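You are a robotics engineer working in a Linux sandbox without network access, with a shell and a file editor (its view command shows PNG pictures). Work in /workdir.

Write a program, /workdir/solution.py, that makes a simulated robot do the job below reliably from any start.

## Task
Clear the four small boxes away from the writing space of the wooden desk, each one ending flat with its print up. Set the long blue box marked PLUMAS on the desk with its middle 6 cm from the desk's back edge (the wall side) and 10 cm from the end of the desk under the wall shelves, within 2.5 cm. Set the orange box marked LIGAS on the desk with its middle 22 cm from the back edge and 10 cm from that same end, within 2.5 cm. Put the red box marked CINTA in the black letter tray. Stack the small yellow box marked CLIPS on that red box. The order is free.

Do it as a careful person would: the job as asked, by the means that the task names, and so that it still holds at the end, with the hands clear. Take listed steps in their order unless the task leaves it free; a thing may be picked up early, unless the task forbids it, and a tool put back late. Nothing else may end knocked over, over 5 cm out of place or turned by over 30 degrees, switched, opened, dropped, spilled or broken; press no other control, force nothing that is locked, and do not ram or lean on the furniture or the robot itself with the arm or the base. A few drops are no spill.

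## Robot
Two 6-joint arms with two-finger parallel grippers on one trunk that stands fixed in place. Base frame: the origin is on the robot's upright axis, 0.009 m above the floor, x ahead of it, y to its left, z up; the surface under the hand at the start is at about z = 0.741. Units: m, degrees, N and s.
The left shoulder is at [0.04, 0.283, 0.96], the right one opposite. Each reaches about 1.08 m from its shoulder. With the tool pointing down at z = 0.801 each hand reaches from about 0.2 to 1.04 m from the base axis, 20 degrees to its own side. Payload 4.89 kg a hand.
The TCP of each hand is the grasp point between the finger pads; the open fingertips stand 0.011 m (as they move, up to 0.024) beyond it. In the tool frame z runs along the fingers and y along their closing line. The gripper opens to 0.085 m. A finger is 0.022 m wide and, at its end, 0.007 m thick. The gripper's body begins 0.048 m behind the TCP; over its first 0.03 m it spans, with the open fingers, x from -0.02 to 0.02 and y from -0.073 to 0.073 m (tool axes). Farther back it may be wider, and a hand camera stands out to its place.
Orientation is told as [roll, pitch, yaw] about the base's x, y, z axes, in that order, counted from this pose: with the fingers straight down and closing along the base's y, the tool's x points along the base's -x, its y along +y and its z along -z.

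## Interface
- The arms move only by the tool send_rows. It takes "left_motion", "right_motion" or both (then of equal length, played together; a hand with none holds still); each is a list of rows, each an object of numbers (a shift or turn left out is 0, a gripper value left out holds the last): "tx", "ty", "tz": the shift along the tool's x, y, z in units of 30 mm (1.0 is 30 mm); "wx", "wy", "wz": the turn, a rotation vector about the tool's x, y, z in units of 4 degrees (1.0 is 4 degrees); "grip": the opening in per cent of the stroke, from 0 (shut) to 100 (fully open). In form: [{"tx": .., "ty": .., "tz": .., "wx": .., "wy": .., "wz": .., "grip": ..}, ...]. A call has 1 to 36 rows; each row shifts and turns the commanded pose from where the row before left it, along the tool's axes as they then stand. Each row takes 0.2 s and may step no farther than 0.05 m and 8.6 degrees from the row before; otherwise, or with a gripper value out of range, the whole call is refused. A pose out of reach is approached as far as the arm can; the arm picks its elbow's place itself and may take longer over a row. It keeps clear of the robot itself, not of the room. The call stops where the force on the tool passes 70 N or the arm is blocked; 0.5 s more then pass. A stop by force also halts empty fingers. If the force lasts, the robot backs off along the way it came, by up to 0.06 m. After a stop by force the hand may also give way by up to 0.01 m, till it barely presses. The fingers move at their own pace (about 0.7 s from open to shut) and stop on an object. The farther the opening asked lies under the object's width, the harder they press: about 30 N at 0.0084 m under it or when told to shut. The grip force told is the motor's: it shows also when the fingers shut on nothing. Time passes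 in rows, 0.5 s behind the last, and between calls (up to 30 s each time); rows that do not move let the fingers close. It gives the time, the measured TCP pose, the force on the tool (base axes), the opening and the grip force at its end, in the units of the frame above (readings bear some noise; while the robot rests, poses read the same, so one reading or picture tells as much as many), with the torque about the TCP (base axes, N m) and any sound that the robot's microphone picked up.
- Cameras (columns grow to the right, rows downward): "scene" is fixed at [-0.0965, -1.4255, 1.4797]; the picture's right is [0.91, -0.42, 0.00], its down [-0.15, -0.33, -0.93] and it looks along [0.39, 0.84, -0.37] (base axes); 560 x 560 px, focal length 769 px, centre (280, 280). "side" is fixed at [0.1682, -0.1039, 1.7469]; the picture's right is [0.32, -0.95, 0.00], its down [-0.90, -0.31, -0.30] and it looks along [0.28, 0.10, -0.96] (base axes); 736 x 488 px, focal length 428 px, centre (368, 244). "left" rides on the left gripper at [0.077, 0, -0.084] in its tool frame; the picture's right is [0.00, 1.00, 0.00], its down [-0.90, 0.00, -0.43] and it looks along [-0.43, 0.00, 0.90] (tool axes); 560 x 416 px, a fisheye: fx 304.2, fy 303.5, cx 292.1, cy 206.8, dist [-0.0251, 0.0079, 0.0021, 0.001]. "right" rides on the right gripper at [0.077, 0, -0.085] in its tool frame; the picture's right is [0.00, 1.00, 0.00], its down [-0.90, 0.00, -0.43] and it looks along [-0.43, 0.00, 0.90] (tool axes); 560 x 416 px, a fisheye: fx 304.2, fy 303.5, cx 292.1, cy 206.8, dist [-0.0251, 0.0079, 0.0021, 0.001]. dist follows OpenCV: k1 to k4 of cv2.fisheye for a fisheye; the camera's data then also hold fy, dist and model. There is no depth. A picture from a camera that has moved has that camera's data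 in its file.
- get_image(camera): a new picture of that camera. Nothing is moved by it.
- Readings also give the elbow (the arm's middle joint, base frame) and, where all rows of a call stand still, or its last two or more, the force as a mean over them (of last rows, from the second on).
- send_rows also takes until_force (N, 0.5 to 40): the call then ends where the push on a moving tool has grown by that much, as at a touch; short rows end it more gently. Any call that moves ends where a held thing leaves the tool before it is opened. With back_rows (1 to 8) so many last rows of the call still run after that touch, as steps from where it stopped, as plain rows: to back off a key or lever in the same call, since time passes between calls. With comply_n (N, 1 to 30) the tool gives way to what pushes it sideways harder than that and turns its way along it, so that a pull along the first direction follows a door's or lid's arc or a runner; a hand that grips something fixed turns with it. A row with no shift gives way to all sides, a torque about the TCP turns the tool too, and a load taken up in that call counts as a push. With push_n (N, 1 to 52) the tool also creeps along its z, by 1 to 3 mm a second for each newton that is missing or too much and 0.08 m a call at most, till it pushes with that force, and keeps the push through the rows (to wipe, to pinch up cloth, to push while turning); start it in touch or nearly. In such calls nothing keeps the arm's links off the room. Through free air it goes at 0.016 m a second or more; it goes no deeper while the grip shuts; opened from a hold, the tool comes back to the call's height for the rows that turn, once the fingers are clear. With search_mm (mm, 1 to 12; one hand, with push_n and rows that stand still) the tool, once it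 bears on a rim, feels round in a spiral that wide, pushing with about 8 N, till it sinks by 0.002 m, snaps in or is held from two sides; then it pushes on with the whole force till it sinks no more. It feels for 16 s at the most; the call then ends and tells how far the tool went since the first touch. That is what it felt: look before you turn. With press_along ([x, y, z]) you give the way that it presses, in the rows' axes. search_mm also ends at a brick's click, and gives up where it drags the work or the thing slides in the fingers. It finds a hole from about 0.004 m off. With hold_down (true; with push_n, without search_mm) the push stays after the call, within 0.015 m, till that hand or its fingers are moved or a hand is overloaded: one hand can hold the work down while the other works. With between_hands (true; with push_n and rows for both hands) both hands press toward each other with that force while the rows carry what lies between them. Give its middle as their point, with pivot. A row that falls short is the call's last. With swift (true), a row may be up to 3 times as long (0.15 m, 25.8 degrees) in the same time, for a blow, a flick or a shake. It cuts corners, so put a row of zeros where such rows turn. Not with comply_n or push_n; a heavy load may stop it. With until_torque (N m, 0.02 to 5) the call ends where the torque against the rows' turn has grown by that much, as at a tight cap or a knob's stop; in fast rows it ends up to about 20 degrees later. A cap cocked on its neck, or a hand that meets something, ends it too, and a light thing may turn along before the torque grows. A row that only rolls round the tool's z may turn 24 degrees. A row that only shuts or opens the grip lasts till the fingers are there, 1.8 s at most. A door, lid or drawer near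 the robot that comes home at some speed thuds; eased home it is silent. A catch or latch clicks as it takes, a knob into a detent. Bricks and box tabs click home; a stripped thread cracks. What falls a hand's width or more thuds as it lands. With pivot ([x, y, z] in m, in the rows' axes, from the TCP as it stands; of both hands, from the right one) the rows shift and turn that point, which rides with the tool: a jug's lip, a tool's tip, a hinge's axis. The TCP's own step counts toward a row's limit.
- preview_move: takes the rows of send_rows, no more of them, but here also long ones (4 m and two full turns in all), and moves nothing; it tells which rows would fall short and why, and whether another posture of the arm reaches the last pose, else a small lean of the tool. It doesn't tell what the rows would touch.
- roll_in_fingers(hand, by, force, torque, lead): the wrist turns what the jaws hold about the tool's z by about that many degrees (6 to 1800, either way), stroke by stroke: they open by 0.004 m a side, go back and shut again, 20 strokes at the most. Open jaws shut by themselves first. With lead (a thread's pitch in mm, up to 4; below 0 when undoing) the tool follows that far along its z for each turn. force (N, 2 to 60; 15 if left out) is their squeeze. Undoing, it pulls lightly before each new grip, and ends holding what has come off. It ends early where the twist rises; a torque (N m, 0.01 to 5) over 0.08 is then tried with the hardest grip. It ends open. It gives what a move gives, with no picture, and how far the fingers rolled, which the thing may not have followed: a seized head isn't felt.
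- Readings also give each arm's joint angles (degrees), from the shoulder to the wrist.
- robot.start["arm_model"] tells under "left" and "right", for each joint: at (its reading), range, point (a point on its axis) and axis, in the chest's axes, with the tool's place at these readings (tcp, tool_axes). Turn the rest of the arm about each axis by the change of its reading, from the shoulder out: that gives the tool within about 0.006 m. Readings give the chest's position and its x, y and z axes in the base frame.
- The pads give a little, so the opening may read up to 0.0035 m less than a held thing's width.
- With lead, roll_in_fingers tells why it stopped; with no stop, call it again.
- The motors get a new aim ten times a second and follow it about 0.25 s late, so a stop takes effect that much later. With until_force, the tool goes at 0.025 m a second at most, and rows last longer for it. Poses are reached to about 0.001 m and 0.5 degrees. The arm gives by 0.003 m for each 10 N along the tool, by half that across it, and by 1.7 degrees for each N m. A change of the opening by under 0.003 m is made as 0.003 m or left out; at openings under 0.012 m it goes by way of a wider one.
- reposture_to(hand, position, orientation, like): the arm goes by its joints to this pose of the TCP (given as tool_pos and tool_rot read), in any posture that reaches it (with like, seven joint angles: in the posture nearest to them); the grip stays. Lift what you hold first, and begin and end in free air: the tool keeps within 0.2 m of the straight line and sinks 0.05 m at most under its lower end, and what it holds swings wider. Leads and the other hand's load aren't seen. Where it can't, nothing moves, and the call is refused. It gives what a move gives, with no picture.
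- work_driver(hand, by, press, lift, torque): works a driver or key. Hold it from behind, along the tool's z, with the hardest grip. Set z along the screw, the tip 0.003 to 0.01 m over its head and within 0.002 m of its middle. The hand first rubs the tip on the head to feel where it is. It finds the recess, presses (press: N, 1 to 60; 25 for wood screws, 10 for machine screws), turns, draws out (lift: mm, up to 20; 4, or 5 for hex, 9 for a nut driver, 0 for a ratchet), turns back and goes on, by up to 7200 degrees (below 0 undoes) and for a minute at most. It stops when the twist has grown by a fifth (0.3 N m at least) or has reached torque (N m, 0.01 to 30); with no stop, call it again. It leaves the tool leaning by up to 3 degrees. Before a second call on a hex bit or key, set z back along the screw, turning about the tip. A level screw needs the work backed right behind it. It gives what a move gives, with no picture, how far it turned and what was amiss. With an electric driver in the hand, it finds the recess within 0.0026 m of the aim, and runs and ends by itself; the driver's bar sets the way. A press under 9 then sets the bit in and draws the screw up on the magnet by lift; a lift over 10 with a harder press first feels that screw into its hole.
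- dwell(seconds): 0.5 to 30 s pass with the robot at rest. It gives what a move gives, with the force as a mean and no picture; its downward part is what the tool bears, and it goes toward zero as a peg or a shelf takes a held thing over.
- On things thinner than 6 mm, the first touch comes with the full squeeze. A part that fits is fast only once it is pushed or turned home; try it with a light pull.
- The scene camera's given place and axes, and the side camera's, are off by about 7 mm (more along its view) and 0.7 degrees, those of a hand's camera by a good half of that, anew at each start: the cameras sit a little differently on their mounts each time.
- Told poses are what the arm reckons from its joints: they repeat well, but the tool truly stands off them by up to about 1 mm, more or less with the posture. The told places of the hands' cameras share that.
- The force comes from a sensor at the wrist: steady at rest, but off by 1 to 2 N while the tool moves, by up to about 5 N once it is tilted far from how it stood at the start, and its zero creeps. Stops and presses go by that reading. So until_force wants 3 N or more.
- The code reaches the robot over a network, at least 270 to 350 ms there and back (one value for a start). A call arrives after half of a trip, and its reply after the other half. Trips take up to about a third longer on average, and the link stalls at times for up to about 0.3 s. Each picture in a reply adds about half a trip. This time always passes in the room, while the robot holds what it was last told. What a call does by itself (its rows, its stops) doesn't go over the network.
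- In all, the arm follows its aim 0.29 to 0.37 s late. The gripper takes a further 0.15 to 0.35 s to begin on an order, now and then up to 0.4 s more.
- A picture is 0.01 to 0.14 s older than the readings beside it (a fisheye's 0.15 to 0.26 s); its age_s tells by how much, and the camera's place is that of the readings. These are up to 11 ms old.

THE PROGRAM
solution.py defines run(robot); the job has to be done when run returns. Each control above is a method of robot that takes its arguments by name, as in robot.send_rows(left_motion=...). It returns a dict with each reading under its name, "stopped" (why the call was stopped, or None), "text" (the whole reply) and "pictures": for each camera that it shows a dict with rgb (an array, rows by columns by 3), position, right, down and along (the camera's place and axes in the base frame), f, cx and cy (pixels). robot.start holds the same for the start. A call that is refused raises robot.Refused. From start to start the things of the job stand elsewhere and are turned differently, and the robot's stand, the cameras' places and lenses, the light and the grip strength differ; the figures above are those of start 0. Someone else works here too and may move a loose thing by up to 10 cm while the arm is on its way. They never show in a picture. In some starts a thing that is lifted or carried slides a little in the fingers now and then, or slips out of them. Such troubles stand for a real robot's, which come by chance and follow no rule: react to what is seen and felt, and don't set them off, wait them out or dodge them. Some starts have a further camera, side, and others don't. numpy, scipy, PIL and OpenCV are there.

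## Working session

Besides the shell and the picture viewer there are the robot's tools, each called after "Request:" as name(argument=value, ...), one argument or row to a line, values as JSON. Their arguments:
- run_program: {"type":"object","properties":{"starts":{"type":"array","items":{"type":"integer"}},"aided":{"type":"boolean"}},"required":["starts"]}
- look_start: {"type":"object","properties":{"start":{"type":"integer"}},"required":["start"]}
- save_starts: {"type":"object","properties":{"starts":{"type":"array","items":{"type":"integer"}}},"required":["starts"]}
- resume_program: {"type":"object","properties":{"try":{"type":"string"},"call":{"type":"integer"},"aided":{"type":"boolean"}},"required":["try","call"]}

Start 0 reads:
clock: 0.0
left_tool_pos: [0.6227, 0.2034, 0.9751]
left_tool_rot: [0.0, 0.0, -0.1]
left_wrist_force: [0.0, 0.0, 0.0]
left_wrist_torque: [0.0, 0.0, 0.0]
left_gripper_width: 0.0851
left_grasp_force: 0.0
left_joint angles: [8.2, 17.1, 0.0, 95.3, 112.4, 90.0, 8.2]
left_elbow: [0.1829, 0.3951, 1.366]
right_tool_pos: [0.4981, -0.2564, 0.966]
right_tool_rot: [0.0, 0.0, 0.0]
right_wrist_force: [0.0, 0.0, 0.0]
right_wrist_torque: [0.0, 0.0, 0.0]
right_gripper_width: 0.0851
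right_grasp_force: 0.0
right_joint angles: [3.8, -0.2, 0.0, 117.0, 116.8, 90.0, 3.9]
right_elbow: [0.0578, -0.4131, 1.3849]
chest position: [0.0001, 0.0001, 0.9601]
chest axes: [[1.0, -0.0002, 0.0], [0.0002, 1.0, 0.0], [0.0, 0.0, 1.0]]
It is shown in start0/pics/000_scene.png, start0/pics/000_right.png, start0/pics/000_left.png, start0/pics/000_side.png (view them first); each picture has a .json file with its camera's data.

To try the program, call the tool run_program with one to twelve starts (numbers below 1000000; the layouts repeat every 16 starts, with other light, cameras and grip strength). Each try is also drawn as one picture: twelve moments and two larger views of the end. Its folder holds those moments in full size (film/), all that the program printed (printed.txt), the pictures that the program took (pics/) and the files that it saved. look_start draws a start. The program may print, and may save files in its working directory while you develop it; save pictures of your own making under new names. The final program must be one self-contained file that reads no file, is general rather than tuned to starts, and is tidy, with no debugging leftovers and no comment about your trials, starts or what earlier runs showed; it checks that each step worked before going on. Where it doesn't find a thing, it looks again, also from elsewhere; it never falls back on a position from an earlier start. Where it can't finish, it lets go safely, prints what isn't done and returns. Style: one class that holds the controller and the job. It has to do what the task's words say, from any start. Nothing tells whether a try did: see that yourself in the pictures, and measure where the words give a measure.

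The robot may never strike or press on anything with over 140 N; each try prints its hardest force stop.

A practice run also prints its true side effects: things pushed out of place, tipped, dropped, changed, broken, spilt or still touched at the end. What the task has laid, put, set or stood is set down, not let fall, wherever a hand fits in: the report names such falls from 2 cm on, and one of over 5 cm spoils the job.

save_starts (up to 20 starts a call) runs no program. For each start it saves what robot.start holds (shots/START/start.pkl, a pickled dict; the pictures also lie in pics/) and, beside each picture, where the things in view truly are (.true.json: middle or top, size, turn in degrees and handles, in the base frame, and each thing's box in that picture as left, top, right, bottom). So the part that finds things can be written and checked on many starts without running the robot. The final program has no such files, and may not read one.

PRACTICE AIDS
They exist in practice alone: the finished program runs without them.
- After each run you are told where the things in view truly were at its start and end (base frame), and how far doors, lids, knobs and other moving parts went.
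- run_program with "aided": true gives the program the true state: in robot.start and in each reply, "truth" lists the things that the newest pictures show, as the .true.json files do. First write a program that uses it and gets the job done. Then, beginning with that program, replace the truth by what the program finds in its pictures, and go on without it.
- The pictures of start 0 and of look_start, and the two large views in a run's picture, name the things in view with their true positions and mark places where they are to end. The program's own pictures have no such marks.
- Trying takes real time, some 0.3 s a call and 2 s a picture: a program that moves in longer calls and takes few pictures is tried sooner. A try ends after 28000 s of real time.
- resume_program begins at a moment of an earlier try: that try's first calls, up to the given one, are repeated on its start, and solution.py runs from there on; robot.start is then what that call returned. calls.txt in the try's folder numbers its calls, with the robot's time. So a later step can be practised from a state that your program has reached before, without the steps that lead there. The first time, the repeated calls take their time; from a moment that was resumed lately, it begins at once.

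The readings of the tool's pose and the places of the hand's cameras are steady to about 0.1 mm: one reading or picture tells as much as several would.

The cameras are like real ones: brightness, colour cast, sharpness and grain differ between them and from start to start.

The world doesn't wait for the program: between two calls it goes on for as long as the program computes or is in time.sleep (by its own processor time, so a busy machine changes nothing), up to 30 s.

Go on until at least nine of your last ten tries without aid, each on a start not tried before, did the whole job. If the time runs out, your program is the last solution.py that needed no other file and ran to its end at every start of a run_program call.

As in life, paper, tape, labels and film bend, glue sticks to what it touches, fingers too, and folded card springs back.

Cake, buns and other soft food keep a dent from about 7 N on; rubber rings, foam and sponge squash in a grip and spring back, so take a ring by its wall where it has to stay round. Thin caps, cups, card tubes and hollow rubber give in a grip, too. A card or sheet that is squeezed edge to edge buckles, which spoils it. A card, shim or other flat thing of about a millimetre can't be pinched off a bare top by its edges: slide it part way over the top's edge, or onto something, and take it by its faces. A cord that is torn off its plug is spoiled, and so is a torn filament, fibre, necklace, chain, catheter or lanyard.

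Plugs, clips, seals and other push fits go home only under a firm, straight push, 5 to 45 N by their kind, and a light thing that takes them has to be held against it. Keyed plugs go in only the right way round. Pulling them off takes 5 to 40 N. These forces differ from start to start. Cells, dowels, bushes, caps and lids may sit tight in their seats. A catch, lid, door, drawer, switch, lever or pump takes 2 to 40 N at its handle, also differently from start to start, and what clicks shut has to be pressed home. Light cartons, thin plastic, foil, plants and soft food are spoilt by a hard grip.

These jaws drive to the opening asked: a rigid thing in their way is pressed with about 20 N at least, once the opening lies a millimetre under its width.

```bash
cd /workdir; ls -laR . | head -50; cat start0/pics/*.json; python3 -c "import cv2, scipy, numpy; print(cv2.__version__, scipy.__version__, numpy.__version__)"; nproc; free -g
```

```text
.:
total 16
drwxr-xr-x  4 agent agent 4096 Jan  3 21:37 .
drwxr-xr-x 22 root  root  4096 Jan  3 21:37 ..
drwxr-xr-x  2 agent agent 4096 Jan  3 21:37 pics
drwxr-xr-x  3 agent agent 4096 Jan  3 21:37 start0

./pics:
total 8
drwxr-xr-x 2 agent agent 4096 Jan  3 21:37 .
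drwxr-xr-x 4 agent agent 4096 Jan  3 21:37 ..

./start0:
total 12
drwxr-xr-x 3 agent agent 4096 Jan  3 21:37 .
drwxr-xr-x 4 agent agent 4096 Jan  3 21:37 ..
drwxr-xr-x 2 agent agent 4096 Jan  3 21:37 pics

./start0/pics:
total 1592
drwxr-xr-x 2 agent agent   4096 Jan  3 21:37 .
drwxr-xr-x 3 agent agent   4096 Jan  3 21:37 ..
-rw-r--r-- 1 agent agent    270 Jan  1  1970 000_left.json
-rw-r--r-- 1 agent agent 283365 Jan  1  1970 000_left.png
-rw-r--r-- 1 agent agent    272 Jan  1  1970 000_right.json
-rw-r--r-- 1 agent agent 296791 Jan  1  1970 000_right.png
-rw-r--r-- 1 agent agent    198 Jan  1  1970 000_scene.json
-rw-r--r-- 1 agent agent 459367 Jan  1  1970 000_scene.png
-rw-r--r-- 1 agent agent    196 Jan  1  1970 000_side.json
-rw-r--r-- 1 agent agent 552973 Jan  1  1970 000_side.png
{"position": [0.5456, 0.2034, 1.0595], "right": [0.0001, 1.0, 0.0018], "down": [0.9026, -0.0009, 0.4306], "along": [0.4306, 0.0017, -0.9026], "f": 304.2, "cx": 292.1, "cy": 206.8, "fy": 303.5, "dist": [-0.0251, 0.0079, 0.0021, 0.001], "model": "fisheye", "age_s": 0.197}{"position": [0.4216, -0.2566, 1.0496], "right": [-0.0004, 1.0, 0.0012], "down": [0.9029, -0.0001, 0.4298], "along": [0.4298, 0.0013, -0.9029], "f": 304.2, "cx": 292.1, "cy": 206.8, "fy": 303.5, "dist": [-0.0251, 0.0079, 0.0021, 0.001], "model": "fisheye", "age_s": 0.198}{"position": [-0.0965, -1.4255, 1.4797], "right": [0.9083, -0.4184, 0.0], "down": [-0.1539, -0.3342, -0.9298], "along": [0.389, 0.8446, -0.368], "f": 769.3, "cx": 280.0, "cy": 280.0, "age_s": 0.044}{"position": [0.1682, -0.1039, 1.7469], "right": [0.3247, -0.9458, 0.0], "down": [-0.9034, -0.3102, -0.296], "along": [0.28, 0.0961, -0.9552], "f": 427.7, "cx": 368.0, "cy": 244.0, "age_s": 0.045}4.12.0 1.16.1 2.3.5
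2
               total        used        free      shared  buff/cache   available
Mem:               3           0           3           0           0           3
Swap:              0           0           0
```

View /workdir/start0/pics/000_scene.png

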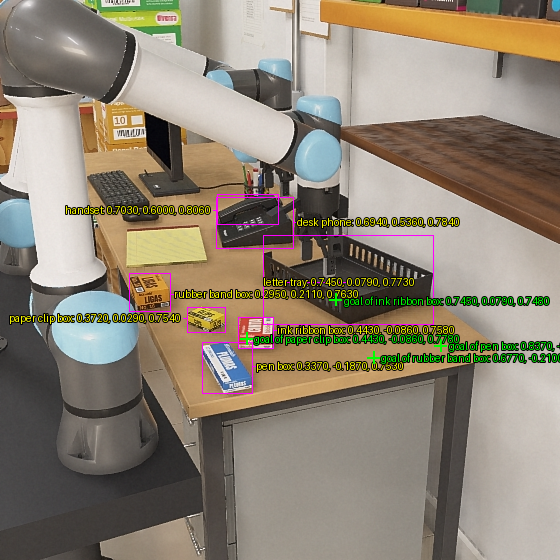

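View /workdir/start0/pics/000_right.png

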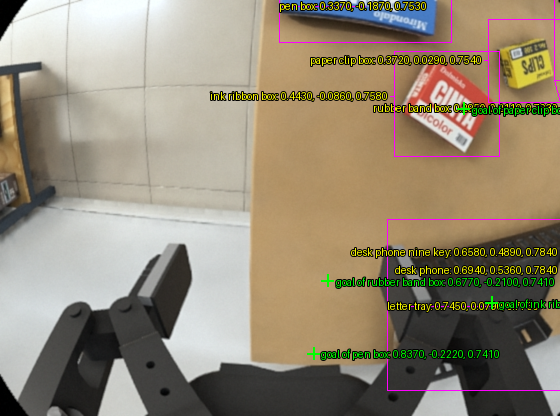

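View /workdir/start0/pics/000_left.png

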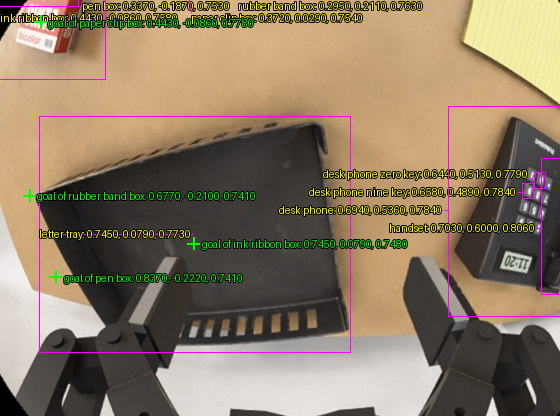

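View /workdir/start0/pics/000_side.png

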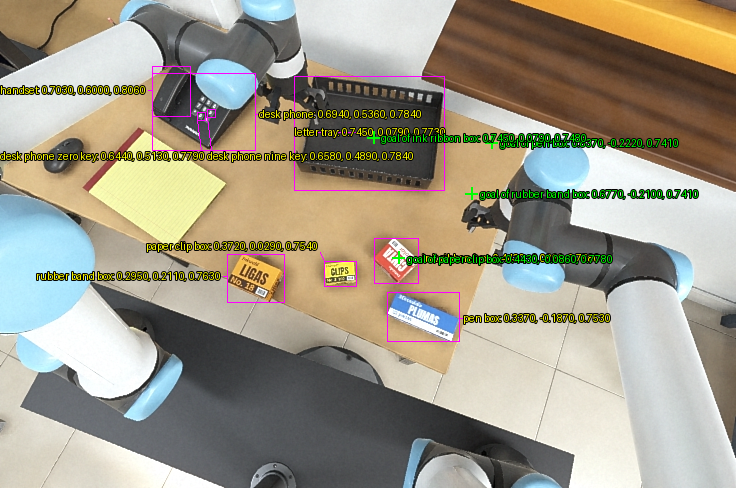

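Request:
save_starts(
  starts=[0,1,2,3,4,5,6,7,8,9,10,11,12,13,14,15,16,17,18,19],
)

```text
shots/0: start.pkl, pics/000_scene.true.json, pics/000_right.true.json, pics/000_left.true.json, pics/000_side.true.json
shots/1: start.pkl, pics/000_scene.true.json, pics/000_right.true.json, pics/000_left.true.json, pics/000_side.true.json
shots/2: start.pkl, pics/000_scene.true.json, pics/000_right.true.json, pics/000_left.true.json, pics/000_side.true.json
shots/3: start.pkl, pics/000_scene.true.json, pics/000_right.true.json, pics/000_left.true.json, pics/000_side.true.json
shots/4: start.pkl, pics/000_scene.true.json, pics/000_right.true.json, pics/000_left.true.json, pics/000_side.true.json
shots/5: start.pkl, pics/000_scene.true.json, pics/000_right.true.json, pics/000_left.true.json, pics/000_side.true.json
shots/6: start.pkl, pics/000_scene.true.json, pics/000_right.true.json, pics/000_left.true.json, pics/000_side.true.json
shots/7: start.pkl, pics/000_scene.true.json, pics/000_right.true.json, pics/000_left.true.json, pics/000_side.true.json
shots/8: start.pkl, pics/000_scene.true.json, pics/000_right.true.json, pics/000_left.true.json, pics/000_side.true.json
shots/9: start.pkl, pics/000_scene.true.json, pics/000_right.true.json, pics/000_left.true.json, pics/000_side.true.json
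shots/10: start.pkl, pics/000_scene.true.json, pics/000_right.true.json, pics/000_left.true.json, pics/000_side.true.json
shots/11: start.pkl, pics/000_scene.true.json, pics/000_right.true.json, pics/000_left.true.json, pics/000_side.true.json
shots/12: start.pkl, pics/000_scene.true.json, pics/000_right.true.json, pics/000_left.true.json, pics/000_side.true.json
shots/13: start.pkl, pics/000_scene.true.json, pics/000_right.true.json, pics/000_left.true.json, pics/000_side.true.json
shots/14: start.pkl, pics/000_scene.true.json, pics/000_right.true.json, pics/000_left.true.json, pics/000_side.true.json
shots/15: start.pkl, pics/000_scene.true.json, pics/000_right.true.json, pics/000_left.true.json, pics/000_side.true.json
shots/16: start.pkl, pics/000_scene.true.json, pics/000_right.true.json, pics/000_left.true.json, pics/000_side.true.json
shots/17: start.pkl, pics/000_scene.true.json, pics/000_right.true.json, pics/000_left.true.json, pics/000_side.true.json
shots/18: start.pkl, pics/000_scene.true.json, pics/000_right.true.json, pics/000_left.true.json, pics/000_side.true.json
shots/19: start.pkl, pics/000_scene.true.json, pics/000_right.true.json, pics/000_left.true.json, pics/000_side.true.json
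```

```bash
cd /workdir; ls -R shots/0 shots/1; cat shots/0/pics/000_side.true.json; echo; cat shots/0/pics/000_scene.true.json; python3 -c "
import pickle
d=pickle.load(open('shots/0/start.pkl','rb'))
for k,v in d.items():
    if k!='pictures': print(k,repr(v))
for k,v in d['pictures'].items():
    print(k,{a:(b if a!='rgb' else b.shape) for a,b in v.items()})
"
```

```text
shots/0:
pics
start.pkl

shots/0/pics:
000_left.json
000_left.png
000_left.true.json
000_right.json
000_right.png
000_right.true.json
000_scene.json
000_scene.png
000_scene.true.json
000_side.json
000_side.png
000_side.true.json

shots/1:
pics
start.pkl

shots/1/pics:
000_left.json
000_left.png
000_left.true.json
000_right.json
000_right.png
000_right.true.json
000_scene.json
000_scene.png
000_scene.true.json
000_side.json
000_side.png
000_side.true.json
{"time_s": 0.0, "things": [{"name": "pen box", "centre": [0.337, -0.187, 0.753], "size": [0.155, 0.055, 0.024], "yaw": -94.0, "tilt": 0, "foot_top_z": [0.741, 0.765], "box": [387, 292, 459, 341]}, {"name": "clerk desk top", "top": [0.637, 0.746, 0.741], "size": [2.06, 0.615], "yaw": -94.0}, {"name": "rubber band box", "centre": [0.295, 0.211, 0.763], "size": [0.1, 0.075, 0.045], "yaw": -94.0, "tilt": 0, "foot_top_z": [0.741, 0.786], "box": [227, 254, 284, 302]}, {"name": "ink ribbon box", "centre": [0.443, -0.086, 0.758], "size": [0.08, 0.07, 0.034], "yaw": 64.0, "tilt": 0, "foot_top_z": [0.741, 0.775], "box": [374, 238, 418, 283]}, {"name": "letter tray", "centre": [0.745, 0.079, 0.773], "size": [0.255, 0.345, 0.065], "yaw": -170.0, "tilt": 0, "foot_top_z": [0.741, 0.806], "box": [294, 76, 444, 190]}, {"name": "paper clip box", "centre": [0.372, 0.029, 0.754], "size": [0.07, 0.048, 0.026], "yaw": -64.0, "tilt": 0, "foot_top_z": [0.741, 0.767], "box":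 [324, 261, 356, 286]}, {"name": "desk phone nine key", "centre": [0.658, 0.489, 0.784], "handles": [[0.658, 0.489, 0.786]], "moves": "slides", "axis": [0.27, -0.07, -0.96], "now": -0.0, "shut_open": [0.0, 0.002], "box": [207, 109, 215, 117]}, {"name": "desk phone zero key", "centre": [0.644, 0.513, 0.779], "handles": [[0.644, 0.513, 0.78]], "moves": "slides", "axis": [0.27, -0.07, -0.96], "now": -0.0, "shut_open": [0.0, 0.002], "box": [197, 112, 205, 120]}, {"name": "desk phone", "centre": [0.694, 0.536, 0.784], "size": [0.19, 0.2, 0.086], "yaw": -104.0, "tilt": 0, "foot_top_z": [0.741, 0.827], "box": [152, 73, 255, 150]}, {"name": "handset", "centre": [0.703, 0.6, 0.806], "size": [0.046, 0.179, 0.038], "yaw": -104.0, "tilt": 16, "foot_top_z": [0.763, 0.85], "handles": [[0.701, 0.6, 0.815]], "box": [152, 66, 190, 116]}]}
{"time_s": 0.0, "things": [{"name": "pen box", "centre": [0.337, -0.187, 0.753], "size": [0.155, 0.055, 0.024], "yaw": -94.0, "tilt": 0, "foot_top_z": [0.741, 0.765], "box": [202, 342, 252, 393]}, {"name": "clerk desk top", "top": [0.637, 0.746, 0.741], "size": [2.06, 0.615], "yaw": -94.0}, {"name": "rubber band box", "centre": [0.295, 0.211, 0.763], "size": [0.1, 0.075, 0.045], "yaw": -94.0, "tilt": 0, "foot_top_z": [0.741, 0.786], "box": [129, 273, 170, 311]}, {"name": "ink ribbon box", "centre": [0.443, -0.086, 0.758], "size": [0.08, 0.07, 0.034], "yaw": 64.0, "tilt": 0, "foot_top_z": [0.741, 0.775], "box": [238, 317, 273, 348]}, {"name": "letter tray", "centre": [0.745, 0.079, 0.773], "size": [0.255, 0.345, 0.065], "yaw": -170.0, "tilt": 0, "foot_top_z": [0.741, 0.806], "box": [263, 235, 433, 324]}, {"name": "paper clip box", "centre": [0.372, 0.029, 0.754], "size": [0.07, 0.048, 0.026], "yaw": -64.0, "tilt": 0, "foot_top_z": [0.741, 0.767], "box":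 [187, 307, 225, 332]}, {"name": "desk phone nine key", "centre": [0.658, 0.489, 0.784], "handles": [[0.658, 0.489, 0.786]], "moves": "slides", "axis": [0.27, -0.07, -0.96], "now": -0.0, "shut_open": [0.0, 0.002]}, {"name": "desk phone zero key", "centre": [0.644, 0.513, 0.779], "handles": [[0.644, 0.513, 0.78]], "moves": "slides", "axis": [0.27, -0.07, -0.96], "now": -0.0, "shut_open": [0.0, 0.002]}, {"name": "desk phone", "centre": [0.694, 0.536, 0.784], "size": [0.19, 0.2, 0.086], "yaw": -104.0, "tilt": 0, "foot_top_z": [0.741, 0.827], "box": [216, 197, 293, 248]}, {"name": "handset", "centre": [0.703, 0.6, 0.806], "size": [0.046, 0.179, 0.038], "yaw": -104.0, "tilt": 16, "foot_top_z": [0.763, 0.85], "handles": [[0.701, 0.6, 0.815]], "box": [217, 194, 278, 224]}]}stopped None
text 'clock: 0.0\nleft_tool_pos: [0.6227, 0.2034, 0.9751]\nleft_tool_rot: [0.0, 0.0, -0.1]\nleft_wrist_force: [0.0, 0.0, 0.0]\nleft_wrist_torque: [0.0, 0.0, 0.0]\nleft_gripper_width: 0.0851\nleft_grasp_force: 0.0\nleft_joint angles: [8.2, 17.1, 0.0, 95.3, 112.4, 90.0, 8.2]\nleft_elbow: [0.1829, 0.3951, 1.366]\nright_tool_pos: [0.4981, -0.2564, 0.966]\nright_tool_rot: [0.0, 0.0, 0.0]\nright_wrist_force: [0.0, 0.0, 0.0]\nright_wrist_torque: [0.0, 0.0, 0.0]\nright_gripper_width: 0.0851\nright_grasp_force: 0.0\nright_joint angles: [3.8, -0.2, 0.0, 117.0, 116.8, 90.0, 3.9]\nright_elbow: [0.0578, -0.4131, 1.3849]\nchest position: [0.0001, 0.0001, 0.9601]\nchest axes: [[1.0, -0.0002, 0.0], [0.0002, 1.0, 0.0], [0.0, 0.0, 1.0]]'
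clock 0.0
left_tool_pos [0.6227, 0.2034, 0.9751]
left_tool_rot [0.0, 0.0, -0.1]
left_wrist_force [0.0, 0.0, 0.0]
left_wrist_torque [0.0, 0.0, 0.0]
left_gripper_width 0.0851
left_grasp_force 0.0
left_joint angles [8.2, 17.1, 0.0, 95.3, 112.4, 90.0, 8.2]
left_elbow [0.1829, 0.3951, 1.366]
right_tool_pos [0.4981, -0.2564, 0.966]
right_tool_rot [0.0, 0.0, 0.0]
right_wrist_force [0.0, 0.0, 0.0]
right_wrist_torque [0.0, 0.0, 0.0]
right_gripper_width 0.0851
right_grasp_force 0.0
right_joint angles [3.8, -0.2, 0.0, 117.0, 116.8, 90.0, 3.9]
right_elbow [0.0578, -0.4131, 1.3849]
chest position [0.0001, 0.0001, 0.9601]
chest axes [[1.0, -0.0002, 0.0], [0.0002, 1.0, 0.0], [0.0, 0.0, 1.0]]
arm_model {'left': {'at': [8.21, 17.09, 0.0, 95.26, 112.37, 90.02, 8.15], 'range': [[-170.0, 170.0], [-95.0, 112.0], [0.0, 0.0], [2.0, 164.0], [-66.0, 273.0], [-170.0, 170.0], [-175.0, 175.0]], 'point': [[0.06, 0.42, 0.0], [0.0403, 0.2834, 0.0], [0.0403, 0.2834, 0.0], [0.1826, 0.3952, 0.4062], [0.5415, 0.3435, 0.2572], [0.5233, 0.2178, 0.2572], [0.6223, 0.2035, 0.1572]], 'axis': [[0.0, 0.0, -1.0], [0.1428, 0.9898, 0.0], [0.0, 0.0, 0.0], [0.1428, 0.9898, 0.0], [-0.1428, -0.9898, 0.0], [0.9898, -0.1428, 0.0004], [-0.0005, -0.0002, 1.0]], 'slides': [False, False, False, False, False, False, False], 'tcp': [0.6224, 0.2035, 0.0152], 'tool_axes': [[-1.0, 0.001, -0.0005], [0.001, 1.0, 0.0002], [0.0005, 0.0002, -1.0]]}, 'right': {'at': [3.84, -0.2, 0.0, 117.03, 116.81, 90.01, 3.87], 'range': [[-170.0, 170.0], [-95.0, 112.0], [0.0, 0.0], [2.0, 164.0], [-66.0, 273.0], [-170.0, 170.0], [-175.0, 175.0]], 'point': [[0.06, -0.42, 0.0], [0.0508, -0.2823, 0.0], [0.0508, -0.2823, 0.0], [0.058, -0.4131, 0.425], [0.4071, -0.3897, 0.2481], [0.3986, -0.263, 0.2481], [0.4983, -0.2563, 0.1481]], 'axis': [[0.0, 0.0, 1.0],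 [-0.0669, 0.9978, 0.0], [0.0, 0.0, 0.0], [-0.0669, 0.9978, 0.0], [0.0669, -0.9978, 0.0], [-0.9978, -0.0669, 0.0002], [-0.0002, -0.0002, -1.0]], 'slides': [False, False, False, False, False, False, False], 'tcp': [0.4983, -0.2563, 0.006], 'tool_axes': [[-1.0, 0.0006, 0.0002], [0.0006, 1.0, -0.0002], [-0.0002, -0.0002, -1.0]]}}
scene {'position': array([-0.0965, -1.4255,  1.4797]), 'right': array([ 0.9083, -0.4184,  0.    ]), 'down': array([-0.1539, -0.3342, -0.9298]), 'along': array([ 0.389 ,  0.8446, -0.368 ]), 'f': 769.3, 'cx': 280.0, 'cy': 280.0, 'age_s': 0.044, 'rgb': (560, 560, 3)}
right {'position': array([ 0.4216, -0.2566,  1.0496]), 'right': array([-4.0e-04,  1.0e+00,  1.2e-03]), 'down': array([ 9.029e-01, -1.000e-04,  4.298e-01]), 'along': array([ 0.4298,  0.0013, -0.9029]), 'f': 304.2, 'cx': 292.1, 'cy': 206.8, 'fy': 303.5, 'dist': array([-0.0251,  0.0079,  0.0021,  0.001 ]), 'model': 'fisheye', 'age_s': 0.198, 'rgb': (416, 560, 3)}
left {'position': array([0.5456, 0.2034, 1.0595]), 'right': array([1.0e-04, 1.0e+00, 1.8e-03]), 'down': array([ 9.026e-01, -9.000e-04,  4.306e-01]), 'along': array([ 0.4306,  0.0017, -0.9026]), 'f': 304.2, 'cx': 292.1, 'cy': 206.8, 'fy': 303.5, 'dist': array([-0.0251,  0.0079,  0.0021,  0.001 ]), 'model': 'fisheye', 'age_s': 0.197, 'rgb': (416, 560, 3)}
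side {'position': array([ 0.1682, -0.1039,  1.7469]), 'right': array([ 0.3247, -0.9458,  0.    ]), 'down': array([-0.9034, -0.3102, -0.296 ]), 'along': array([ 0.28  ,  0.0961, -0.9552]), 'f': 427.7, 'cx': 368.0, 'cy': 244.0, 'age_s': 0.045, 'rgb': (488, 736, 3)}
```

```bash
cd /workdir; cat > lib.py <<'E'
import pickle, json, glob, numpy as np
def load(s):
    d=pickle.load(open(f'shots/{s}/start.pkl','rb'))
    T={}
    for f in glob.glob(f'shots/{s}/pics/*.true.json'):
        for t in json.load(open(f))['things']:
            T[t['name']]=t
    return d,T
E
python3 -c "
from lib import *
for s in range(20):
    d,T=load(s)
    print('==',s,list(d['pictures']),d['left_tool_pos'],d['left_tool_rot'],d['right_tool_pos'],d['right_tool_rot'], d['chest position'])
    for c in ('scene','side'):
        if c in d['pictures']:
            p=d['pictures'][c]; print('   ',c,p['position'],p['along'],p['f'],p['rgb'].shape)
    p=d['pictures']['right']; print('   ',p['f'],p['cx'],p['cy'],p.get('dist'),p['rgb'].shape, p['position']-d['right_tool_pos'],p['along'])
    for k,t in T.items():
        if 'key' in k or 'handset' in k: continue
        print('     ',k,t.get('centre',t.get('top')),t.get('size'),t.get('yaw'),t.get('tilt'))
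"
python3 -c "
from lib import *
import cv2
for cam in ('scene','side','right','left'):
    ims=[]
    for s in range(16):
        d,T=load(s)
        im=d['pictures'][cam]['rgb'] if cam in d['pictures'] else np.zeros((488,736,3),np.uint8)
        sz={'scene':(480,480),'side':(500,332)}.get(cam,(490,364))
        im=cv2.resize(im,sz,interpolation=cv2.INTER_AREA).copy()
        cv2.putText(im,str(s),(5,25),0,0.9,(255,0,255),2)
        ims.append(im)
    M=np.vstack([np.hstack(ims[i*4:i*4+4]) for i in range(4)])
    cv2.imwrite(f'pics/m_{cam}.png',M[...,::-1])
"
```

```text
== 0 ['scene', 'right', 'left', 'side'] [0.6227, 0.2034, 0.9751] [0.0, 0.0, -0.1] [0.4981, -0.2564, 0.966] [0.0, 0.0, 0.0] [0.0001, 0.0001, 0.9601]
    scene [-0.0965 -1.4255  1.4797] [ 0.389   0.8446 -0.368 ] 769.3 (560, 560, 3)
    side [ 0.1682 -0.1039  1.7469] [ 0.28    0.0961 -0.9552] 427.7 (488, 736, 3)
    304.2 292.1 206.8 [-0.0251  0.0079  0.0021  0.001 ] (416, 560, 3) [-0.0765 -0.0002  0.0836] [ 0.4298  0.0013 -0.9029]
      pen box [0.337, -0.187, 0.753] [0.155, 0.055, 0.024] -94.0 0
      clerk desk top [0.637, 0.746, 0.741] [2.06, 0.615] -94.0 None
      rubber band box [0.295, 0.211, 0.763] [0.1, 0.075, 0.045] -94.0 0
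      ink ribbon box [0.443, -0.086, 0.758] [0.08, 0.07, 0.034] 64.0 0
      letter tray [0.745, 0.079, 0.773] [0.255, 0.345, 0.065] -170.0 0
      paper clip box [0.372, 0.029, 0.754] [0.07, 0.048, 0.026] -64.0 0
      desk phone [0.694, 0.536, 0.784] [0.19, 0.2, 0.086] -104.0 0
== 1 ['scene', 'right', 'left', 'side'] [0.5486, 0.1165, 0.9755] [0.0, 0.0, 0.0] [0.5007, -0.2512, 1.0639] [0.0, 0.0, 0.0] [-0.0, 0.0001, 0.9601]
    scene [0.4023 0.7813 1.1708] [ 0.1468 -0.9309 -0.3344] 584.8 (560, 560, 3)
    side [ 0.2803 -0.0213  1.7197] [ 0.2766 -0.0677 -0.9586] 533.8 (488, 736, 3)
    304.2 292.1 206.8 [-0.0251  0.0079  0.0021  0.001 ] (416, 560, 3) [-0.0768 -0.0002  0.0834] [ 0.4283  0.0013 -0.9036]
      pen box [0.453, -0.164, 0.762] [0.155, 0.055, 0.024] -89.0 0
      clerk desk top [0.63, 0.761, 0.75] [2.06, 0.615] -89.0 None
      rubber band box [0.562, 0.106, 0.773] [0.1, 0.075, 0.045] -89.0 0
      ink ribbon box [0.603, -0.236, 0.767] [0.08, 0.07, 0.034] 47.0 0
      letter tray [0.793, 0.086, 0.783] [0.255, 0.345, 0.065] 176.0 0
      paper clip box [0.44, 0.024, 0.763] [0.07, 0.048, 0.026] 48.0 0
      notepad [0.447, 0.425, 0.754] [0.21, 0.297, 0.008] -9.0 0
      desk phone [0.707, 0.428, 0.794] [0.19, 0.2, 0.086] -99.0 0
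== 2 ['scene', 'right', 'left', 'side'] [0.5413, 0.1435, 1.0116] [0.1, 0.1, 0.0] [0.4823, -0.2853, 1.0188] [0.0, 0.0, 0.1] [0.0, -0.0001, 0.9599]
    scene [0.0098 0.991  1.3929] [ 0.453  -0.8039 -0.3853] 769.3 (560, 560, 3)
    side [ 0.3611 -0.223   1.8029] [ 0.1892  0.1633 -0.9683] 460.2 (488, 736, 3)
    304.2 292.1 206.8 [-0.0251  0.0079  0.0021  0.001 ] (416, 560, 3) [-0.0741 -0.0002  0.0776] [ 4.307e-01  8.000e-04 -9.025e-01]
      pen box [0.367, -0.149, 0.77] [0.155, 0.055, 0.024] -96.0 0
      clerk desk top [0.765, 0.745, 0.758] [2.06, 0.615] -96.0 None
      rubber band box [0.6, 0.136, 0.78] [0.1, 0.075, 0.045] -96.0 0
      ink ribbon box [0.616, -0.235, 0.775] [0.08, 0.07, 0.034] 10.0 0
      letter tray [0.857, 0.044, 0.79] [0.255, 0.345, 0.065] -98.0 0
      paper clip box [0.458, 0.11, 0.771] [0.07, 0.048, 0.026] -91.0 0
== 3 ['scene', 'right', 'left', 'side'] [0.5197, 0.209, 1.0582] [0.0, 0.1, 0.0] [0.4726, -0.3001, 0.9926] [0.1, 0.1, 0.1] [-0.0002, 0.0, 0.96]
    scene [0.7324 0.7068 1.1811] [-0.2766 -0.8806 -0.3848] 553.5 (560, 560, 3)
    side [0.1998 0.0716 1.6913] [ 0.2783 -0.0921 -0.9561] 544.8 (488, 736, 3)
    304.2 292.1 206.8 [-0.0251  0.0079  0.0021  0.001 ] (416, 560, 3) [-0.077  -0.0007  0.0836] [ 0.4292  0.0019 -0.9033]
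      pen box [0.353, -0.127, 0.755] [0.155, 0.055, 0.024] -94.0 0
      clerk desk top [0.6, 0.831, 0.743] [2.06, 0.615] -94.0 None
      rubber band box [0.291, 0.142, 0.766] [0.1, 0.075, 0.045] -94.0 0
      ink ribbon box [0.516, -0.094, 0.76] [0.08, 0.07, 0.034] 4.0 0
      letter tray [0.619, 0.114, 0.776] [0.255, 0.345, 0.065] -94.0 0
      paper clip box [0.264, -0.053, 0.756] [0.07, 0.048, 0.026] 156.0 0
      desk phone [0.645, 0.463, 0.787] [0.19, 0.2, 0.086] -104.0 0
      notepad [0.386, 0.482, 0.747] [0.21, 0.297, 0.008] -14.0 0
== 4 ['scene', 'right', 'left', 'side'] [0.5537, 0.0885, 0.9981] [0.0, 0.0, 0.0] [0.5235, -0.4363, 1.0389] [0.0, 0.1, 0.0] [0.0, 0.0001, 0.9599]
    scene [ 0.0487 -0.7562  1.0884] [ 0.6025  0.7604 -0.2423] 634.1 (560, 560, 3)
    side [ 0.118  -0.0029  2.0445] [ 0.3276 -0.0912 -0.9404] 670.4 (488, 736, 3)
    304.2 292.1 206.8 [-0.0251  0.0079  0.0021  0.001 ] (416, 560, 3) [-0.0767  0.      0.0838] [ 4.286e-01  4.000e-04 -9.036e-01]
      pen box [0.423, -0.234, 0.77] [0.155, 0.055, 0.024] -91.0 0
      clerk desk top [0.648, 0.742, 0.758] [2.06, 0.615] -91.0 None
      rubber band box [0.382, 0.037, 0.781] [0.1, 0.075, 0.045] -91.0 0
      ink ribbon box [0.587, -0.191, 0.775] [0.08, 0.07, 0.034] 178.0 0
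      letter tray [0.614, 0.122, 0.791] [0.255, 0.345, 0.065] 92.0 0
      paper clip box [0.431, -0.071, 0.771] [0.07, 0.048, 0.026] 42.0 0
      desk phone [0.669, 0.441, 0.801] [0.19, 0.2, 0.086] -101.0 0
== 5 ['scene', 'right', 'left', 'side'] [0.604, 0.0745, 1.0514] [0.0, -0.1, 0.0] [0.4716, -0.3036, 1.0425] [0.0, -0.1, 0.0] [0.0001, -0.0001, 0.9599]
    scene [ 0.1633 -0.8876  1.128 ] [ 0.3836  0.8654 -0.3223] 587.1 (560, 560, 3)
    side [0.0945 0.0159 1.7793] [ 0.2791 -0.0492 -0.959 ] 498.3 (488, 736, 3)
    304.2 292.1 206.8 [-0.0251  0.0079  0.0021  0.001 ] (416, 560, 3) [-0.0769  0.      0.0834] [ 0.4326 -0.0014 -0.9016]
      pen box [0.232, -0.254, 0.755] [0.155, 0.055, 0.024] -93.0 0
      clerk desk top [0.558, 0.708, 0.743] [2.06, 0.615] -93.0 None
      rubber band box [0.344, 0.122, 0.765] [0.1, 0.075, 0.045] -93.0 0
      ink ribbon box [0.444, -0.174, 0.76] [0.08, 0.07, 0.034] -96.0 0
      letter tray [0.684, 0.137, 0.775] [0.255, 0.345, 0.065] -88.0 0
      paper clip box [0.329, -0.106, 0.756] [0.07, 0.048, 0.026] 124.0 0
== 6 ['scene', 'right', 'left', 'side'] [0.526, 0.192, 1.0419] [0.0, 0.0, -0.1] [0.6037, -0.2665, 0.986] [0.0, 0.0, 0.0] [-0.0, -0.0001, 0.9599]
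    scene [0.1943 0.8516 1.0742] [ 0.2542 -0.9398 -0.2283] 583.4 (560, 560, 3)
    side [0.2983 0.1257 1.7834] [ 0.1575 -0.1727 -0.9723] 522.7 (488, 736, 3)
    304.2 292.1 206.8 [-0.0251  0.0079  0.0021  0.001 ] (416, 560, 3) [-7.66e-02 -1.00e-04  8.35e-02] [ 0.4298  0.0018 -0.903 ]
      pen box [0.349, -0.077, 0.759] [0.155, 0.055, 0.024] -93.0 0
      clerk desk top [0.672, 0.805, 0.747] [2.06, 0.615] -93.0 None
      rubber band box [0.348, 0.255, 0.77] [0.1, 0.075, 0.045] -93.0 0
      ink ribbon box [0.528, -0.062, 0.764] [0.08, 0.07, 0.034] -98.0 0
      letter tray [0.653, 0.161, 0.78] [0.255, 0.345, 0.065] -101.0 0
      paper clip box [0.393, 0.075, 0.76] [0.07, 0.048, 0.026] -3.0 0
      desk phone [0.683, 0.504, 0.79] [0.19, 0.2, 0.086] -103.0 0
      notepad [0.424, 0.517, 0.751] [0.21, 0.297, 0.008] -13.0 0
== 7 ['scene', 'right', 'left', 'side'] [0.6268, 0.3093, 1.0362] [0.0, 0.1, 0.0] [0.5875, -0.2509, 1.0018] [0.0, 0.0, 0.0] [0.0, -0.0, 0.96]
    scene [ 0.3515 -0.6958  1.1806] [ 0.2678  0.8997 -0.3448] 499.9 (560, 560, 3)
    side [ 0.345  -0.1127  1.6941] [ 0.276   0.1474 -0.9498] 540.5 (488, 736, 3)
    304.2 292.1 206.8 [-0.0251  0.0079  0.0021  0.001 ] (416, 560, 3) [-0.0767 -0.0002  0.0832] [ 0.4307  0.     -0.9024]
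      pen box [0.498, 0.033, 0.77] [0.155, 0.055, 0.024] -85.0 0
      clerk desk top [0.575, 0.896, 0.758] [2.06, 0.615] -85.0 None
      rubber band box [0.346, 0.037, 0.78] [0.1, 0.075, 0.045] -85.0 0
      ink ribbon box [0.646, 0.027, 0.775] [0.08, 0.07, 0.034] 106.0 0
      letter tray [0.706, 0.223, 0.79] [0.255, 0.345, 0.065] -85.0 0
      paper clip box [0.521, -0.129, 0.771] [0.07, 0.048, 0.026] -83.0 0
      desk phone [0.675, 0.572, 0.801] [0.19, 0.2, 0.086] -95.0 0
      notepad [0.416, 0.549, 0.762] [0.21, 0.297, 0.008] -5.0 0
== 8 ['scene', 'right', 'left', 'side'] [0.5322, 0.1763, 1.0329] [0.0, 0.0, 0.0] [0.6398, -0.3363, 1.0423] [0.0, -0.1, 0.0] [-0.0001, 0.0, 0.9599]
    scene [ 0.385  -0.7737  1.1334] [ 0.3033  0.914  -0.2696] 476.6 (560, 560, 3)
    side [ 0.4084 -0.096   1.7456] [ 0.2867  0.0999 -0.9528] 499.7 (488, 736, 3)
    304.2 292.1 206.8 [-0.0251  0.0079  0.0021  0.001 ] (416, 560, 3) [-0.0769  0.      0.0831] [ 4.323e-01 -7.000e-04 -9.018e-01]
      pen box [0.523, 0.158, 0.765] [0.155, 0.055, 0.024] -93.0 0
      clerk desk top [0.746, 0.805, 0.753] [2.06, 0.615] -93.0 None
      rubber band box [0.443, 0.275, 0.775] [0.1, 0.075, 0.045] -93.0 0
      ink ribbon box [0.655, -0.11, 0.77] [0.08, 0.07, 0.034] 178.0 0
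      letter tray [0.889, 0.155, 0.785] [0.255, 0.345, 0.065] -155.0 0
      paper clip box [0.619, 0.021, 0.766] [0.07, 0.048, 0.026] 179.0 0
== 9 ['scene', 'right', 'left', 'side'] [0.6925, 0.3251, 1.0224] [0.0, 0.1, 0.1] [0.5935, -0.2768, 0.971] [0.0, 0.0, 0.0] [0.0001, -0.0001, 0.9601]
    scene [ 0.3179 -0.7436  1.1794] [ 0.3232  0.8738 -0.3634] 400.7 (560, 560, 3)
    side [0.2751 0.0798 1.7633] [ 0.3098 -0.0273 -0.9504] 478.2 (488, 736, 3)
    304.2 292.1 206.8 [-0.0251  0.0079  0.0021  0.001 ] (416, 560, 3) [-0.0767 -0.0002  0.0836] [ 0.4298  0.0014 -0.903 ]
      pen box [0.454, -0.091, 0.753] [0.155, 0.055, 0.024] -89.0 0
      clerk desk top [0.707, 0.777, 0.741] [2.06, 0.615] -89.0 None
      rubber band box [0.608, 0.143, 0.763] [0.1, 0.075, 0.045] -89.0 0
      ink ribbon box [0.576, 0.003, 0.758] [0.08, 0.07, 0.034] -113.0 0
      letter tray [0.88, 0.233, 0.773] [0.255, 0.345, 0.065] 157.0 0
      paper clip box [0.496, 0.175, 0.754] [0.07, 0.048, 0.026] 126.0 0
      desk phone [0.784, 0.566, 0.784] [0.19, 0.2, 0.086] -99.0 0
      notepad [0.524, 0.562, 0.745] [0.21, 0.297, 0.008] -9.0 0
== 10 ['scene', 'right', 'left', 'side'] [0.5992, 0.2929, 1.0211] [0.0, -0.1, 0.0] [0.6326, -0.3579, 1.0513] [0.0, 0.0, 0.0] [0.0001, -0.0, 0.96]
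    scene [ 0.1309 -0.5889  1.2582] [ 0.5932  0.6833 -0.4257] 543.9 (560, 560, 3)
    side [ 0.532  -0.1306  1.7439] [ 0.0416  0.2008 -0.9787] 647.4 (488, 736, 3)
    304.2 292.1 206.8 [-0.0251  0.0079  0.0021  0.001 ] (416, 560, 3) [-7.69e-02  1.00e-04  8.34e-02] [ 0.4306  0.0021 -0.9025]
      pen box [0.547, -0.026, 0.77] [0.155, 0.055, 0.024] -94.0 0
      clerk desk top [0.723, 0.762, 0.758] [2.06, 0.615] -94.0 None
      rubber band box [0.551, 0.269, 0.78] [0.1, 0.075, 0.045] -94.0 0
      ink ribbon box [0.817, -0.044, 0.775] [0.08, 0.07, 0.034] -164.0 0
      letter tray [0.814, 0.156, 0.79] [0.255, 0.345, 0.065] -93.0 0
      paper clip box [0.447, -0.078, 0.771] [0.07, 0.048, 0.026] 28.0 0
      notepad [0.52, 0.525, 0.762] [0.21, 0.297, 0.008] -14.0 0
      desk phone [0.779, 0.508, 0.801] [0.19, 0.2, 0.086] -104.0 0
== 11 ['scene', 'right', 'left', 'side'] [0.5435, 0.1367, 1.0647] [0.0, -0.1, 0.0] [0.5296, -0.3112, 1.0129] [0.0, 0.1, -0.1] [0.0001, -0.0001, 0.9602]
    scene [0.2178 0.7279 1.0705] [ 0.3013 -0.9285 -0.2172] 603.9 (560, 560, 3)
    side [ 0.4043 -0.0031  1.7606] [ 0.0993 -0.0612 -0.9932] 509.9 (488, 736, 3)
    304.2 292.1 206.8 [-0.0251  0.0079  0.0021  0.001 ] (416, 560, 3) [-0.0765  0.      0.0837] [ 0.4298  0.0015 -0.903 ]
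      pen box [0.437, -0.019, 0.771] [0.155, 0.055, 0.024] -91.0 0
      clerk desk top [0.643, 0.789, 0.759] [2.06, 0.615] -91.0 None
      rubber band box [0.346, 0.147, 0.781] [0.1, 0.075, 0.045] -91.0 0
      ink ribbon box [0.496, -0.212, 0.776] [0.08, 0.07, 0.034] -94.0 0
      letter tray [0.665, 0.099, 0.791] [0.255, 0.345, 0.065] 85.0 0
      paper clip box [0.356, -0.029, 0.772] [0.07, 0.048, 0.026] -130.0 0
      notepad [0.45, 0.452, 0.763] [0.21, 0.297, 0.008] -11.0 0
== 12 ['scene', 'right', 'left', 'side'] [0.5271, 0.19, 1.0701] [0.0, 0.0, 0.0] [0.4413, -0.1731, 1.0768] [0.0, 0.0, 0.0] [0.0, 0.0, 0.96]
    scene [0.8414 0.7874 1.216 ] [-0.3442 -0.8302 -0.4386] 540.8 (560, 560, 3)
    side [0.87   0.1887 1.7385] [-0.2792 -0.2497 -0.9272] 485.1 (488, 736, 3)
    304.2 292.1 206.8 [-0.0251  0.0079  0.0021  0.001 ] (416, 560, 3) [-0.0768 -0.0002  0.0836] [ 4.307e-01 -9.000e-04 -9.025e-01]
      pen box [0.519, 0.242, 0.762] [0.155, 0.055, 0.024] -130.0 0
      rubber band box [0.622, 0.35, 0.772] [0.1, 0.075, 0.045] -130.0 0
      ink ribbon box [0.445, -0.108, 0.767] [0.08, 0.07, 0.034] 16.0 0
      letter tray [0.835, -0.014, 0.782] [0.255, 0.345, 0.065] -159.0 0
      paper clip box [0.559, 0.151, 0.763] [0.07, 0.048, 0.026] 157.0 0
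== 13 ['scene', 'right', 'left', 'side'] [0.5941, 0.3565, 1.055] [0.0, 0.0, 0.0] [0.5197, -0.21, 1.0562] [0.0, 0.0, 0.0] [0.0001, 0.0, 0.9599]
    scene [ 0.2148 -0.6432  1.0817] [ 0.4199  0.8769 -0.2337] 496.5 (560, 560, 3)
    side [0.3836 0.1431 1.7224] [ 0.1885 -0.036  -0.9814] 490.5 (488, 736, 3)
    304.2 292.1 206.8 [-0.0251  0.0079  0.0021  0.001 ] (416, 560, 3) [-0.0766 -0.0001  0.0836] [ 4.302e-01  2.000e-04 -9.027e-01]
      pen box [0.478, 0.081, 0.761] [0.155, 0.055, 0.024] -85.0 0
      clerk desk top [0.594, 0.905, 0.749] [2.06, 0.615] -85.0 None
      rubber band box [0.387, 0.13, 0.772] [0.1, 0.075, 0.045] -85.0 0
      ink ribbon box [0.63, -0.097, 0.766] [0.08, 0.07, 0.034] -148.0 0
      letter tray [0.782, 0.215, 0.782] [0.255, 0.345, 0.065] -85.0 0
      paper clip box [0.564, 0.141, 0.762] [0.07, 0.048, 0.026] 178.0 0
      notepad [0.484, 0.594, 0.753] [0.21, 0.297, 0.008] -5.0 0
      desk phone [0.743, 0.618, 0.793] [0.19, 0.2, 0.086] -95.0 0
== 14 ['scene', 'right', 'left', 'side'] [0.6098, 0.1638, 1.0654] [0.1, -0.1, -0.1] [0.4427, -0.3445, 0.9849] [0.0, 0.0, -0.1] [-0.0002, -0.0, 0.9601]
    scene [ 0.1714 -0.8438  1.1503] [ 0.4181  0.851  -0.3177] 513.6 (560, 560, 3)
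    side [ 0.3104 -0.1129  1.8091] [ 0.1579  0.0332 -0.9869] 441.3 (488, 736, 3)
    304.2 292.1 206.8 [-0.0251  0.0079  0.0021  0.001 ] (416, 560, 3) [-0.077  -0.0001  0.0838] [ 4.306e-01 -5.000e-04 -9.025e-01]
      pen box [0.369, -0.248, 0.766] [0.155, 0.055, 0.024] -97.0 0
      clerk desk top [0.685, 0.701, 0.754] [2.06, 0.615] -97.0 None
      rubber band box [0.402, 0.124, 0.777] [0.1, 0.075, 0.045] -97.0 0
      ink ribbon box [0.452, -0.02, 0.771] [0.08, 0.07, 0.034] -148.0 0
      letter tray [0.763, 0.046, 0.787] [0.255, 0.345, 0.065] -134.0 0
      paper clip box [0.312, -0.107, 0.767] [0.07, 0.048, 0.026] -122.0 0
      desk phone [0.691, 0.398, 0.797] [0.19, 0.2, 0.086] -107.0 0
      notepad [0.433, 0.429, 0.758] [0.21, 0.297, 0.008] -17.0 0
== 15 ['scene', 'right', 'left', 'side'] [0.602, 0.366, 1.0839] [0.0, -0.1, 0.0] [0.5904, -0.2468, 1.0788] [0.0, 0.0, 0.1] [0.0001, -0.0001, 0.9599]
    scene [ 0.1187 -0.7046  1.2965] [ 0.4469  0.7682 -0.4584] 472.3 (560, 560, 3)
    side [0.4624 0.0953 1.8973] [ 0.0275 -0.0474 -0.9985] 575.4 (488, 736, 3)
    304.2 292.1 206.8 [-0.0251  0.0079  0.0021  0.001 ] (416, 560, 3) [-0.0768 -0.0003  0.0835] [ 0.431   0.0011 -0.9024]
      pen box [0.372, -0.185, 0.77] [0.155, 0.055, 0.024] -94.0 0
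      clerk desk top [0.703, 0.788, 0.758] [2.06, 0.615] -94.0 None
      rubber band box [0.38, 0.311, 0.781] [0.1, 0.075, 0.045] -94.0 0
      ink ribbon box [0.558, 0.195, 0.775] [0.08, 0.07, 0.034] 48.0 0
      letter tray [0.826, 0.244, 0.791] [0.255, 0.345, 0.065] -1.0 0
      paper clip box [0.429, -0.048, 0.771] [0.07, 0.048, 0.026] 146.0 0
      desk phone [0.759, 0.576, 0.801] [0.19, 0.2, 0.086] -104.0 0
      notepad [0.5, 0.596, 0.762] [0.21, 0.297, 0.008] -14.0 0
== 16 ['scene', 'right', 'left', 'side'] [0.596, 0.182, 1.049] [0.0, -0.1, 0.1] [0.5141, -0.2232, 1.017] [0.0, 0.0, 0.0] [-0.0, -0.0, 0.9599]
    scene [0.2704 0.8428 1.2355] [ 0.2697 -0.8722 -0.4082] 564.8 (560, 560, 3)
    side [0.4831 0.0674 1.8281] [ 0.0457 -0.0717 -0.9964] 547.7 (488, 736, 3)
    304.2 292.1 206.8 [-0.0251  0.0079  0.0021  0.001 ] (416, 560, 3) [-0.0766  0.      0.0836] [ 0.4321  0.0018 -0.9018]
      pen box [0.441, -0.144, 0.761] [0.155, 0.055, 0.024] -94.0 0
      clerk desk top [0.741, 0.788, 0.749] [2.06, 0.615] -94.0 None
      rubber band box [0.399, 0.253, 0.771] [0.1, 0.075, 0.045] -94.0 0
      ink ribbon box [0.546, -0.044, 0.766] [0.08, 0.07, 0.034] 64.0 0
      letter tray [0.849, 0.121, 0.781] [0.255, 0.345, 0.065] -170.0 0
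      paper clip box [0.475, 0.072, 0.762] [0.07, 0.048, 0.026] -64.0 0
== 17 ['scene', 'right', 'left', 'side'] [0.6349, 0.167, 1.0335] [0.0, 0.0, -0.1] [0.5749, -0.4343, 1.0227] [0.0, 0.0, 0.0] [-0.0, 0.0002, 0.9599]
    scene [0.6531 0.7247 1.0537] [-0.0818 -0.9729 -0.2165] 531.1 (560, 560, 3)
    side [ 0.2536 -0.0025  1.6775] [ 0.3228 -0.1025 -0.9409] 527.5 (488, 736, 3)
    304.2 292.1 206.8 [-0.0251  0.0079  0.0021  0.001 ] (416, 560, 3) [-0.0766 -0.0002  0.0833] [ 4.297e-01 -6.000e-04 -9.030e-01]
      pen box [0.453, -0.164, 0.761] [0.155, 0.055, 0.024] -89.0 0
      clerk desk top [0.63, 0.761, 0.749] [2.06, 0.615] -89.0 None
      rubber band box [0.562, 0.106, 0.772] [0.1, 0.075, 0.045] -89.0 0
      ink ribbon box [0.603, -0.236, 0.766] [0.08, 0.07, 0.034] 47.0 0
      letter tray [0.793, 0.086, 0.782] [0.255, 0.345, 0.065] 176.0 0
      paper clip box [0.44, 0.024, 0.762] [0.07, 0.048, 0.026] 48.0 0
      desk phone [0.707, 0.428, 0.793] [0.19, 0.2, 0.086] -99.0 0
      notepad [0.447, 0.425, 0.753] [0.21, 0.297, 0.008] -9.0 0
== 18 ['scene', 'right', 'left', 'side'] [0.5514, 0.0958, 0.9831] [0.0, 0.0, -0.2] [0.6421, -0.3324, 0.9936] [-0.1, -0.1, 0.0] [-0.0002, -0.0001, 0.9599]
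    scene [0.274  0.7669 1.1724] [ 0.2396 -0.9152 -0.324 ] 493.4 (560, 560, 3)
    side [ 0.4626 -0.208   1.8159] [ 0.0264  0.1791 -0.9835] 654.2 (488, 736, 3)
    304.2 292.1 206.8 [-0.0251  0.0079  0.0021  0.001 ] (416, 560, 3) [-0.0769  0.      0.0833] [ 0.4313 -0.0013 -0.9022]
      pen box [0.367, -0.149, 0.762] [0.155, 0.055, 0.024] -96.0 0
      clerk desk top [0.765, 0.745, 0.75] [2.06, 0.615] -96.0 None
      rubber band box [0.6, 0.136, 0.773] [0.1, 0.075, 0.045] -96.0 0
      ink ribbon box [0.616, -0.235, 0.767] [0.08, 0.07, 0.034] 10.0 0
      letter tray [0.857, 0.044, 0.783] [0.255, 0.345, 0.065] -98.0 0
      paper clip box [0.458, 0.11, 0.763] [0.07, 0.048, 0.026] -91.0 0
== 19 ['scene', 'right', 'left', 'side'] [0.6514, 0.2042, 0.9871] [0.0, 0.0, 0.0] [0.5188, -0.3391, 1.0133] [0.0, 0.1, 0.0] [-0.0001, -0.0001, 0.9601]
    scene [0.1335 0.5628 1.2588] [ 0.5249 -0.7162 -0.46  ] 721.1 (560, 560, 3)
    side [ 0.5269 -0.1681  1.7485] [-0.0416  0.1099 -0.9931] 670.4 (488, 736, 3)
    304.2 292.1 206.8 [-0.0251  0.0079  0.0021  0.001 ] (416, 560, 3) [-0.0767  0.      0.0835] [ 0.4301  0.0016 -0.9028]
      pen box [0.449, -0.184, 0.768] [0.155, 0.055, 0.024] -94.0 0
      clerk desk top [0.696, 0.774, 0.756] [2.06, 0.615] -94.0 None
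      rubber band box [0.387, 0.085, 0.779] [0.1, 0.075, 0.045] -94.0 0
      ink ribbon box [0.612, -0.152, 0.773] [0.08, 0.07, 0.034] 4.0 0
      letter tray [0.715, 0.056, 0.789] [0.255, 0.345, 0.065] -94.0 0
      paper clip box [0.36, -0.111, 0.769] [0.07, 0.048, 0.026] 156.0 0
      desk phone [0.741, 0.405, 0.8] [0.19, 0.2, 0.086] -104.0 0
      notepad [0.482, 0.425, 0.76] [0.21, 0.297, 0.008] -14.0 0
      pen [0.81, 0.586, 0.831] [0.142, 0.012, 0.01] 26.0 83
```

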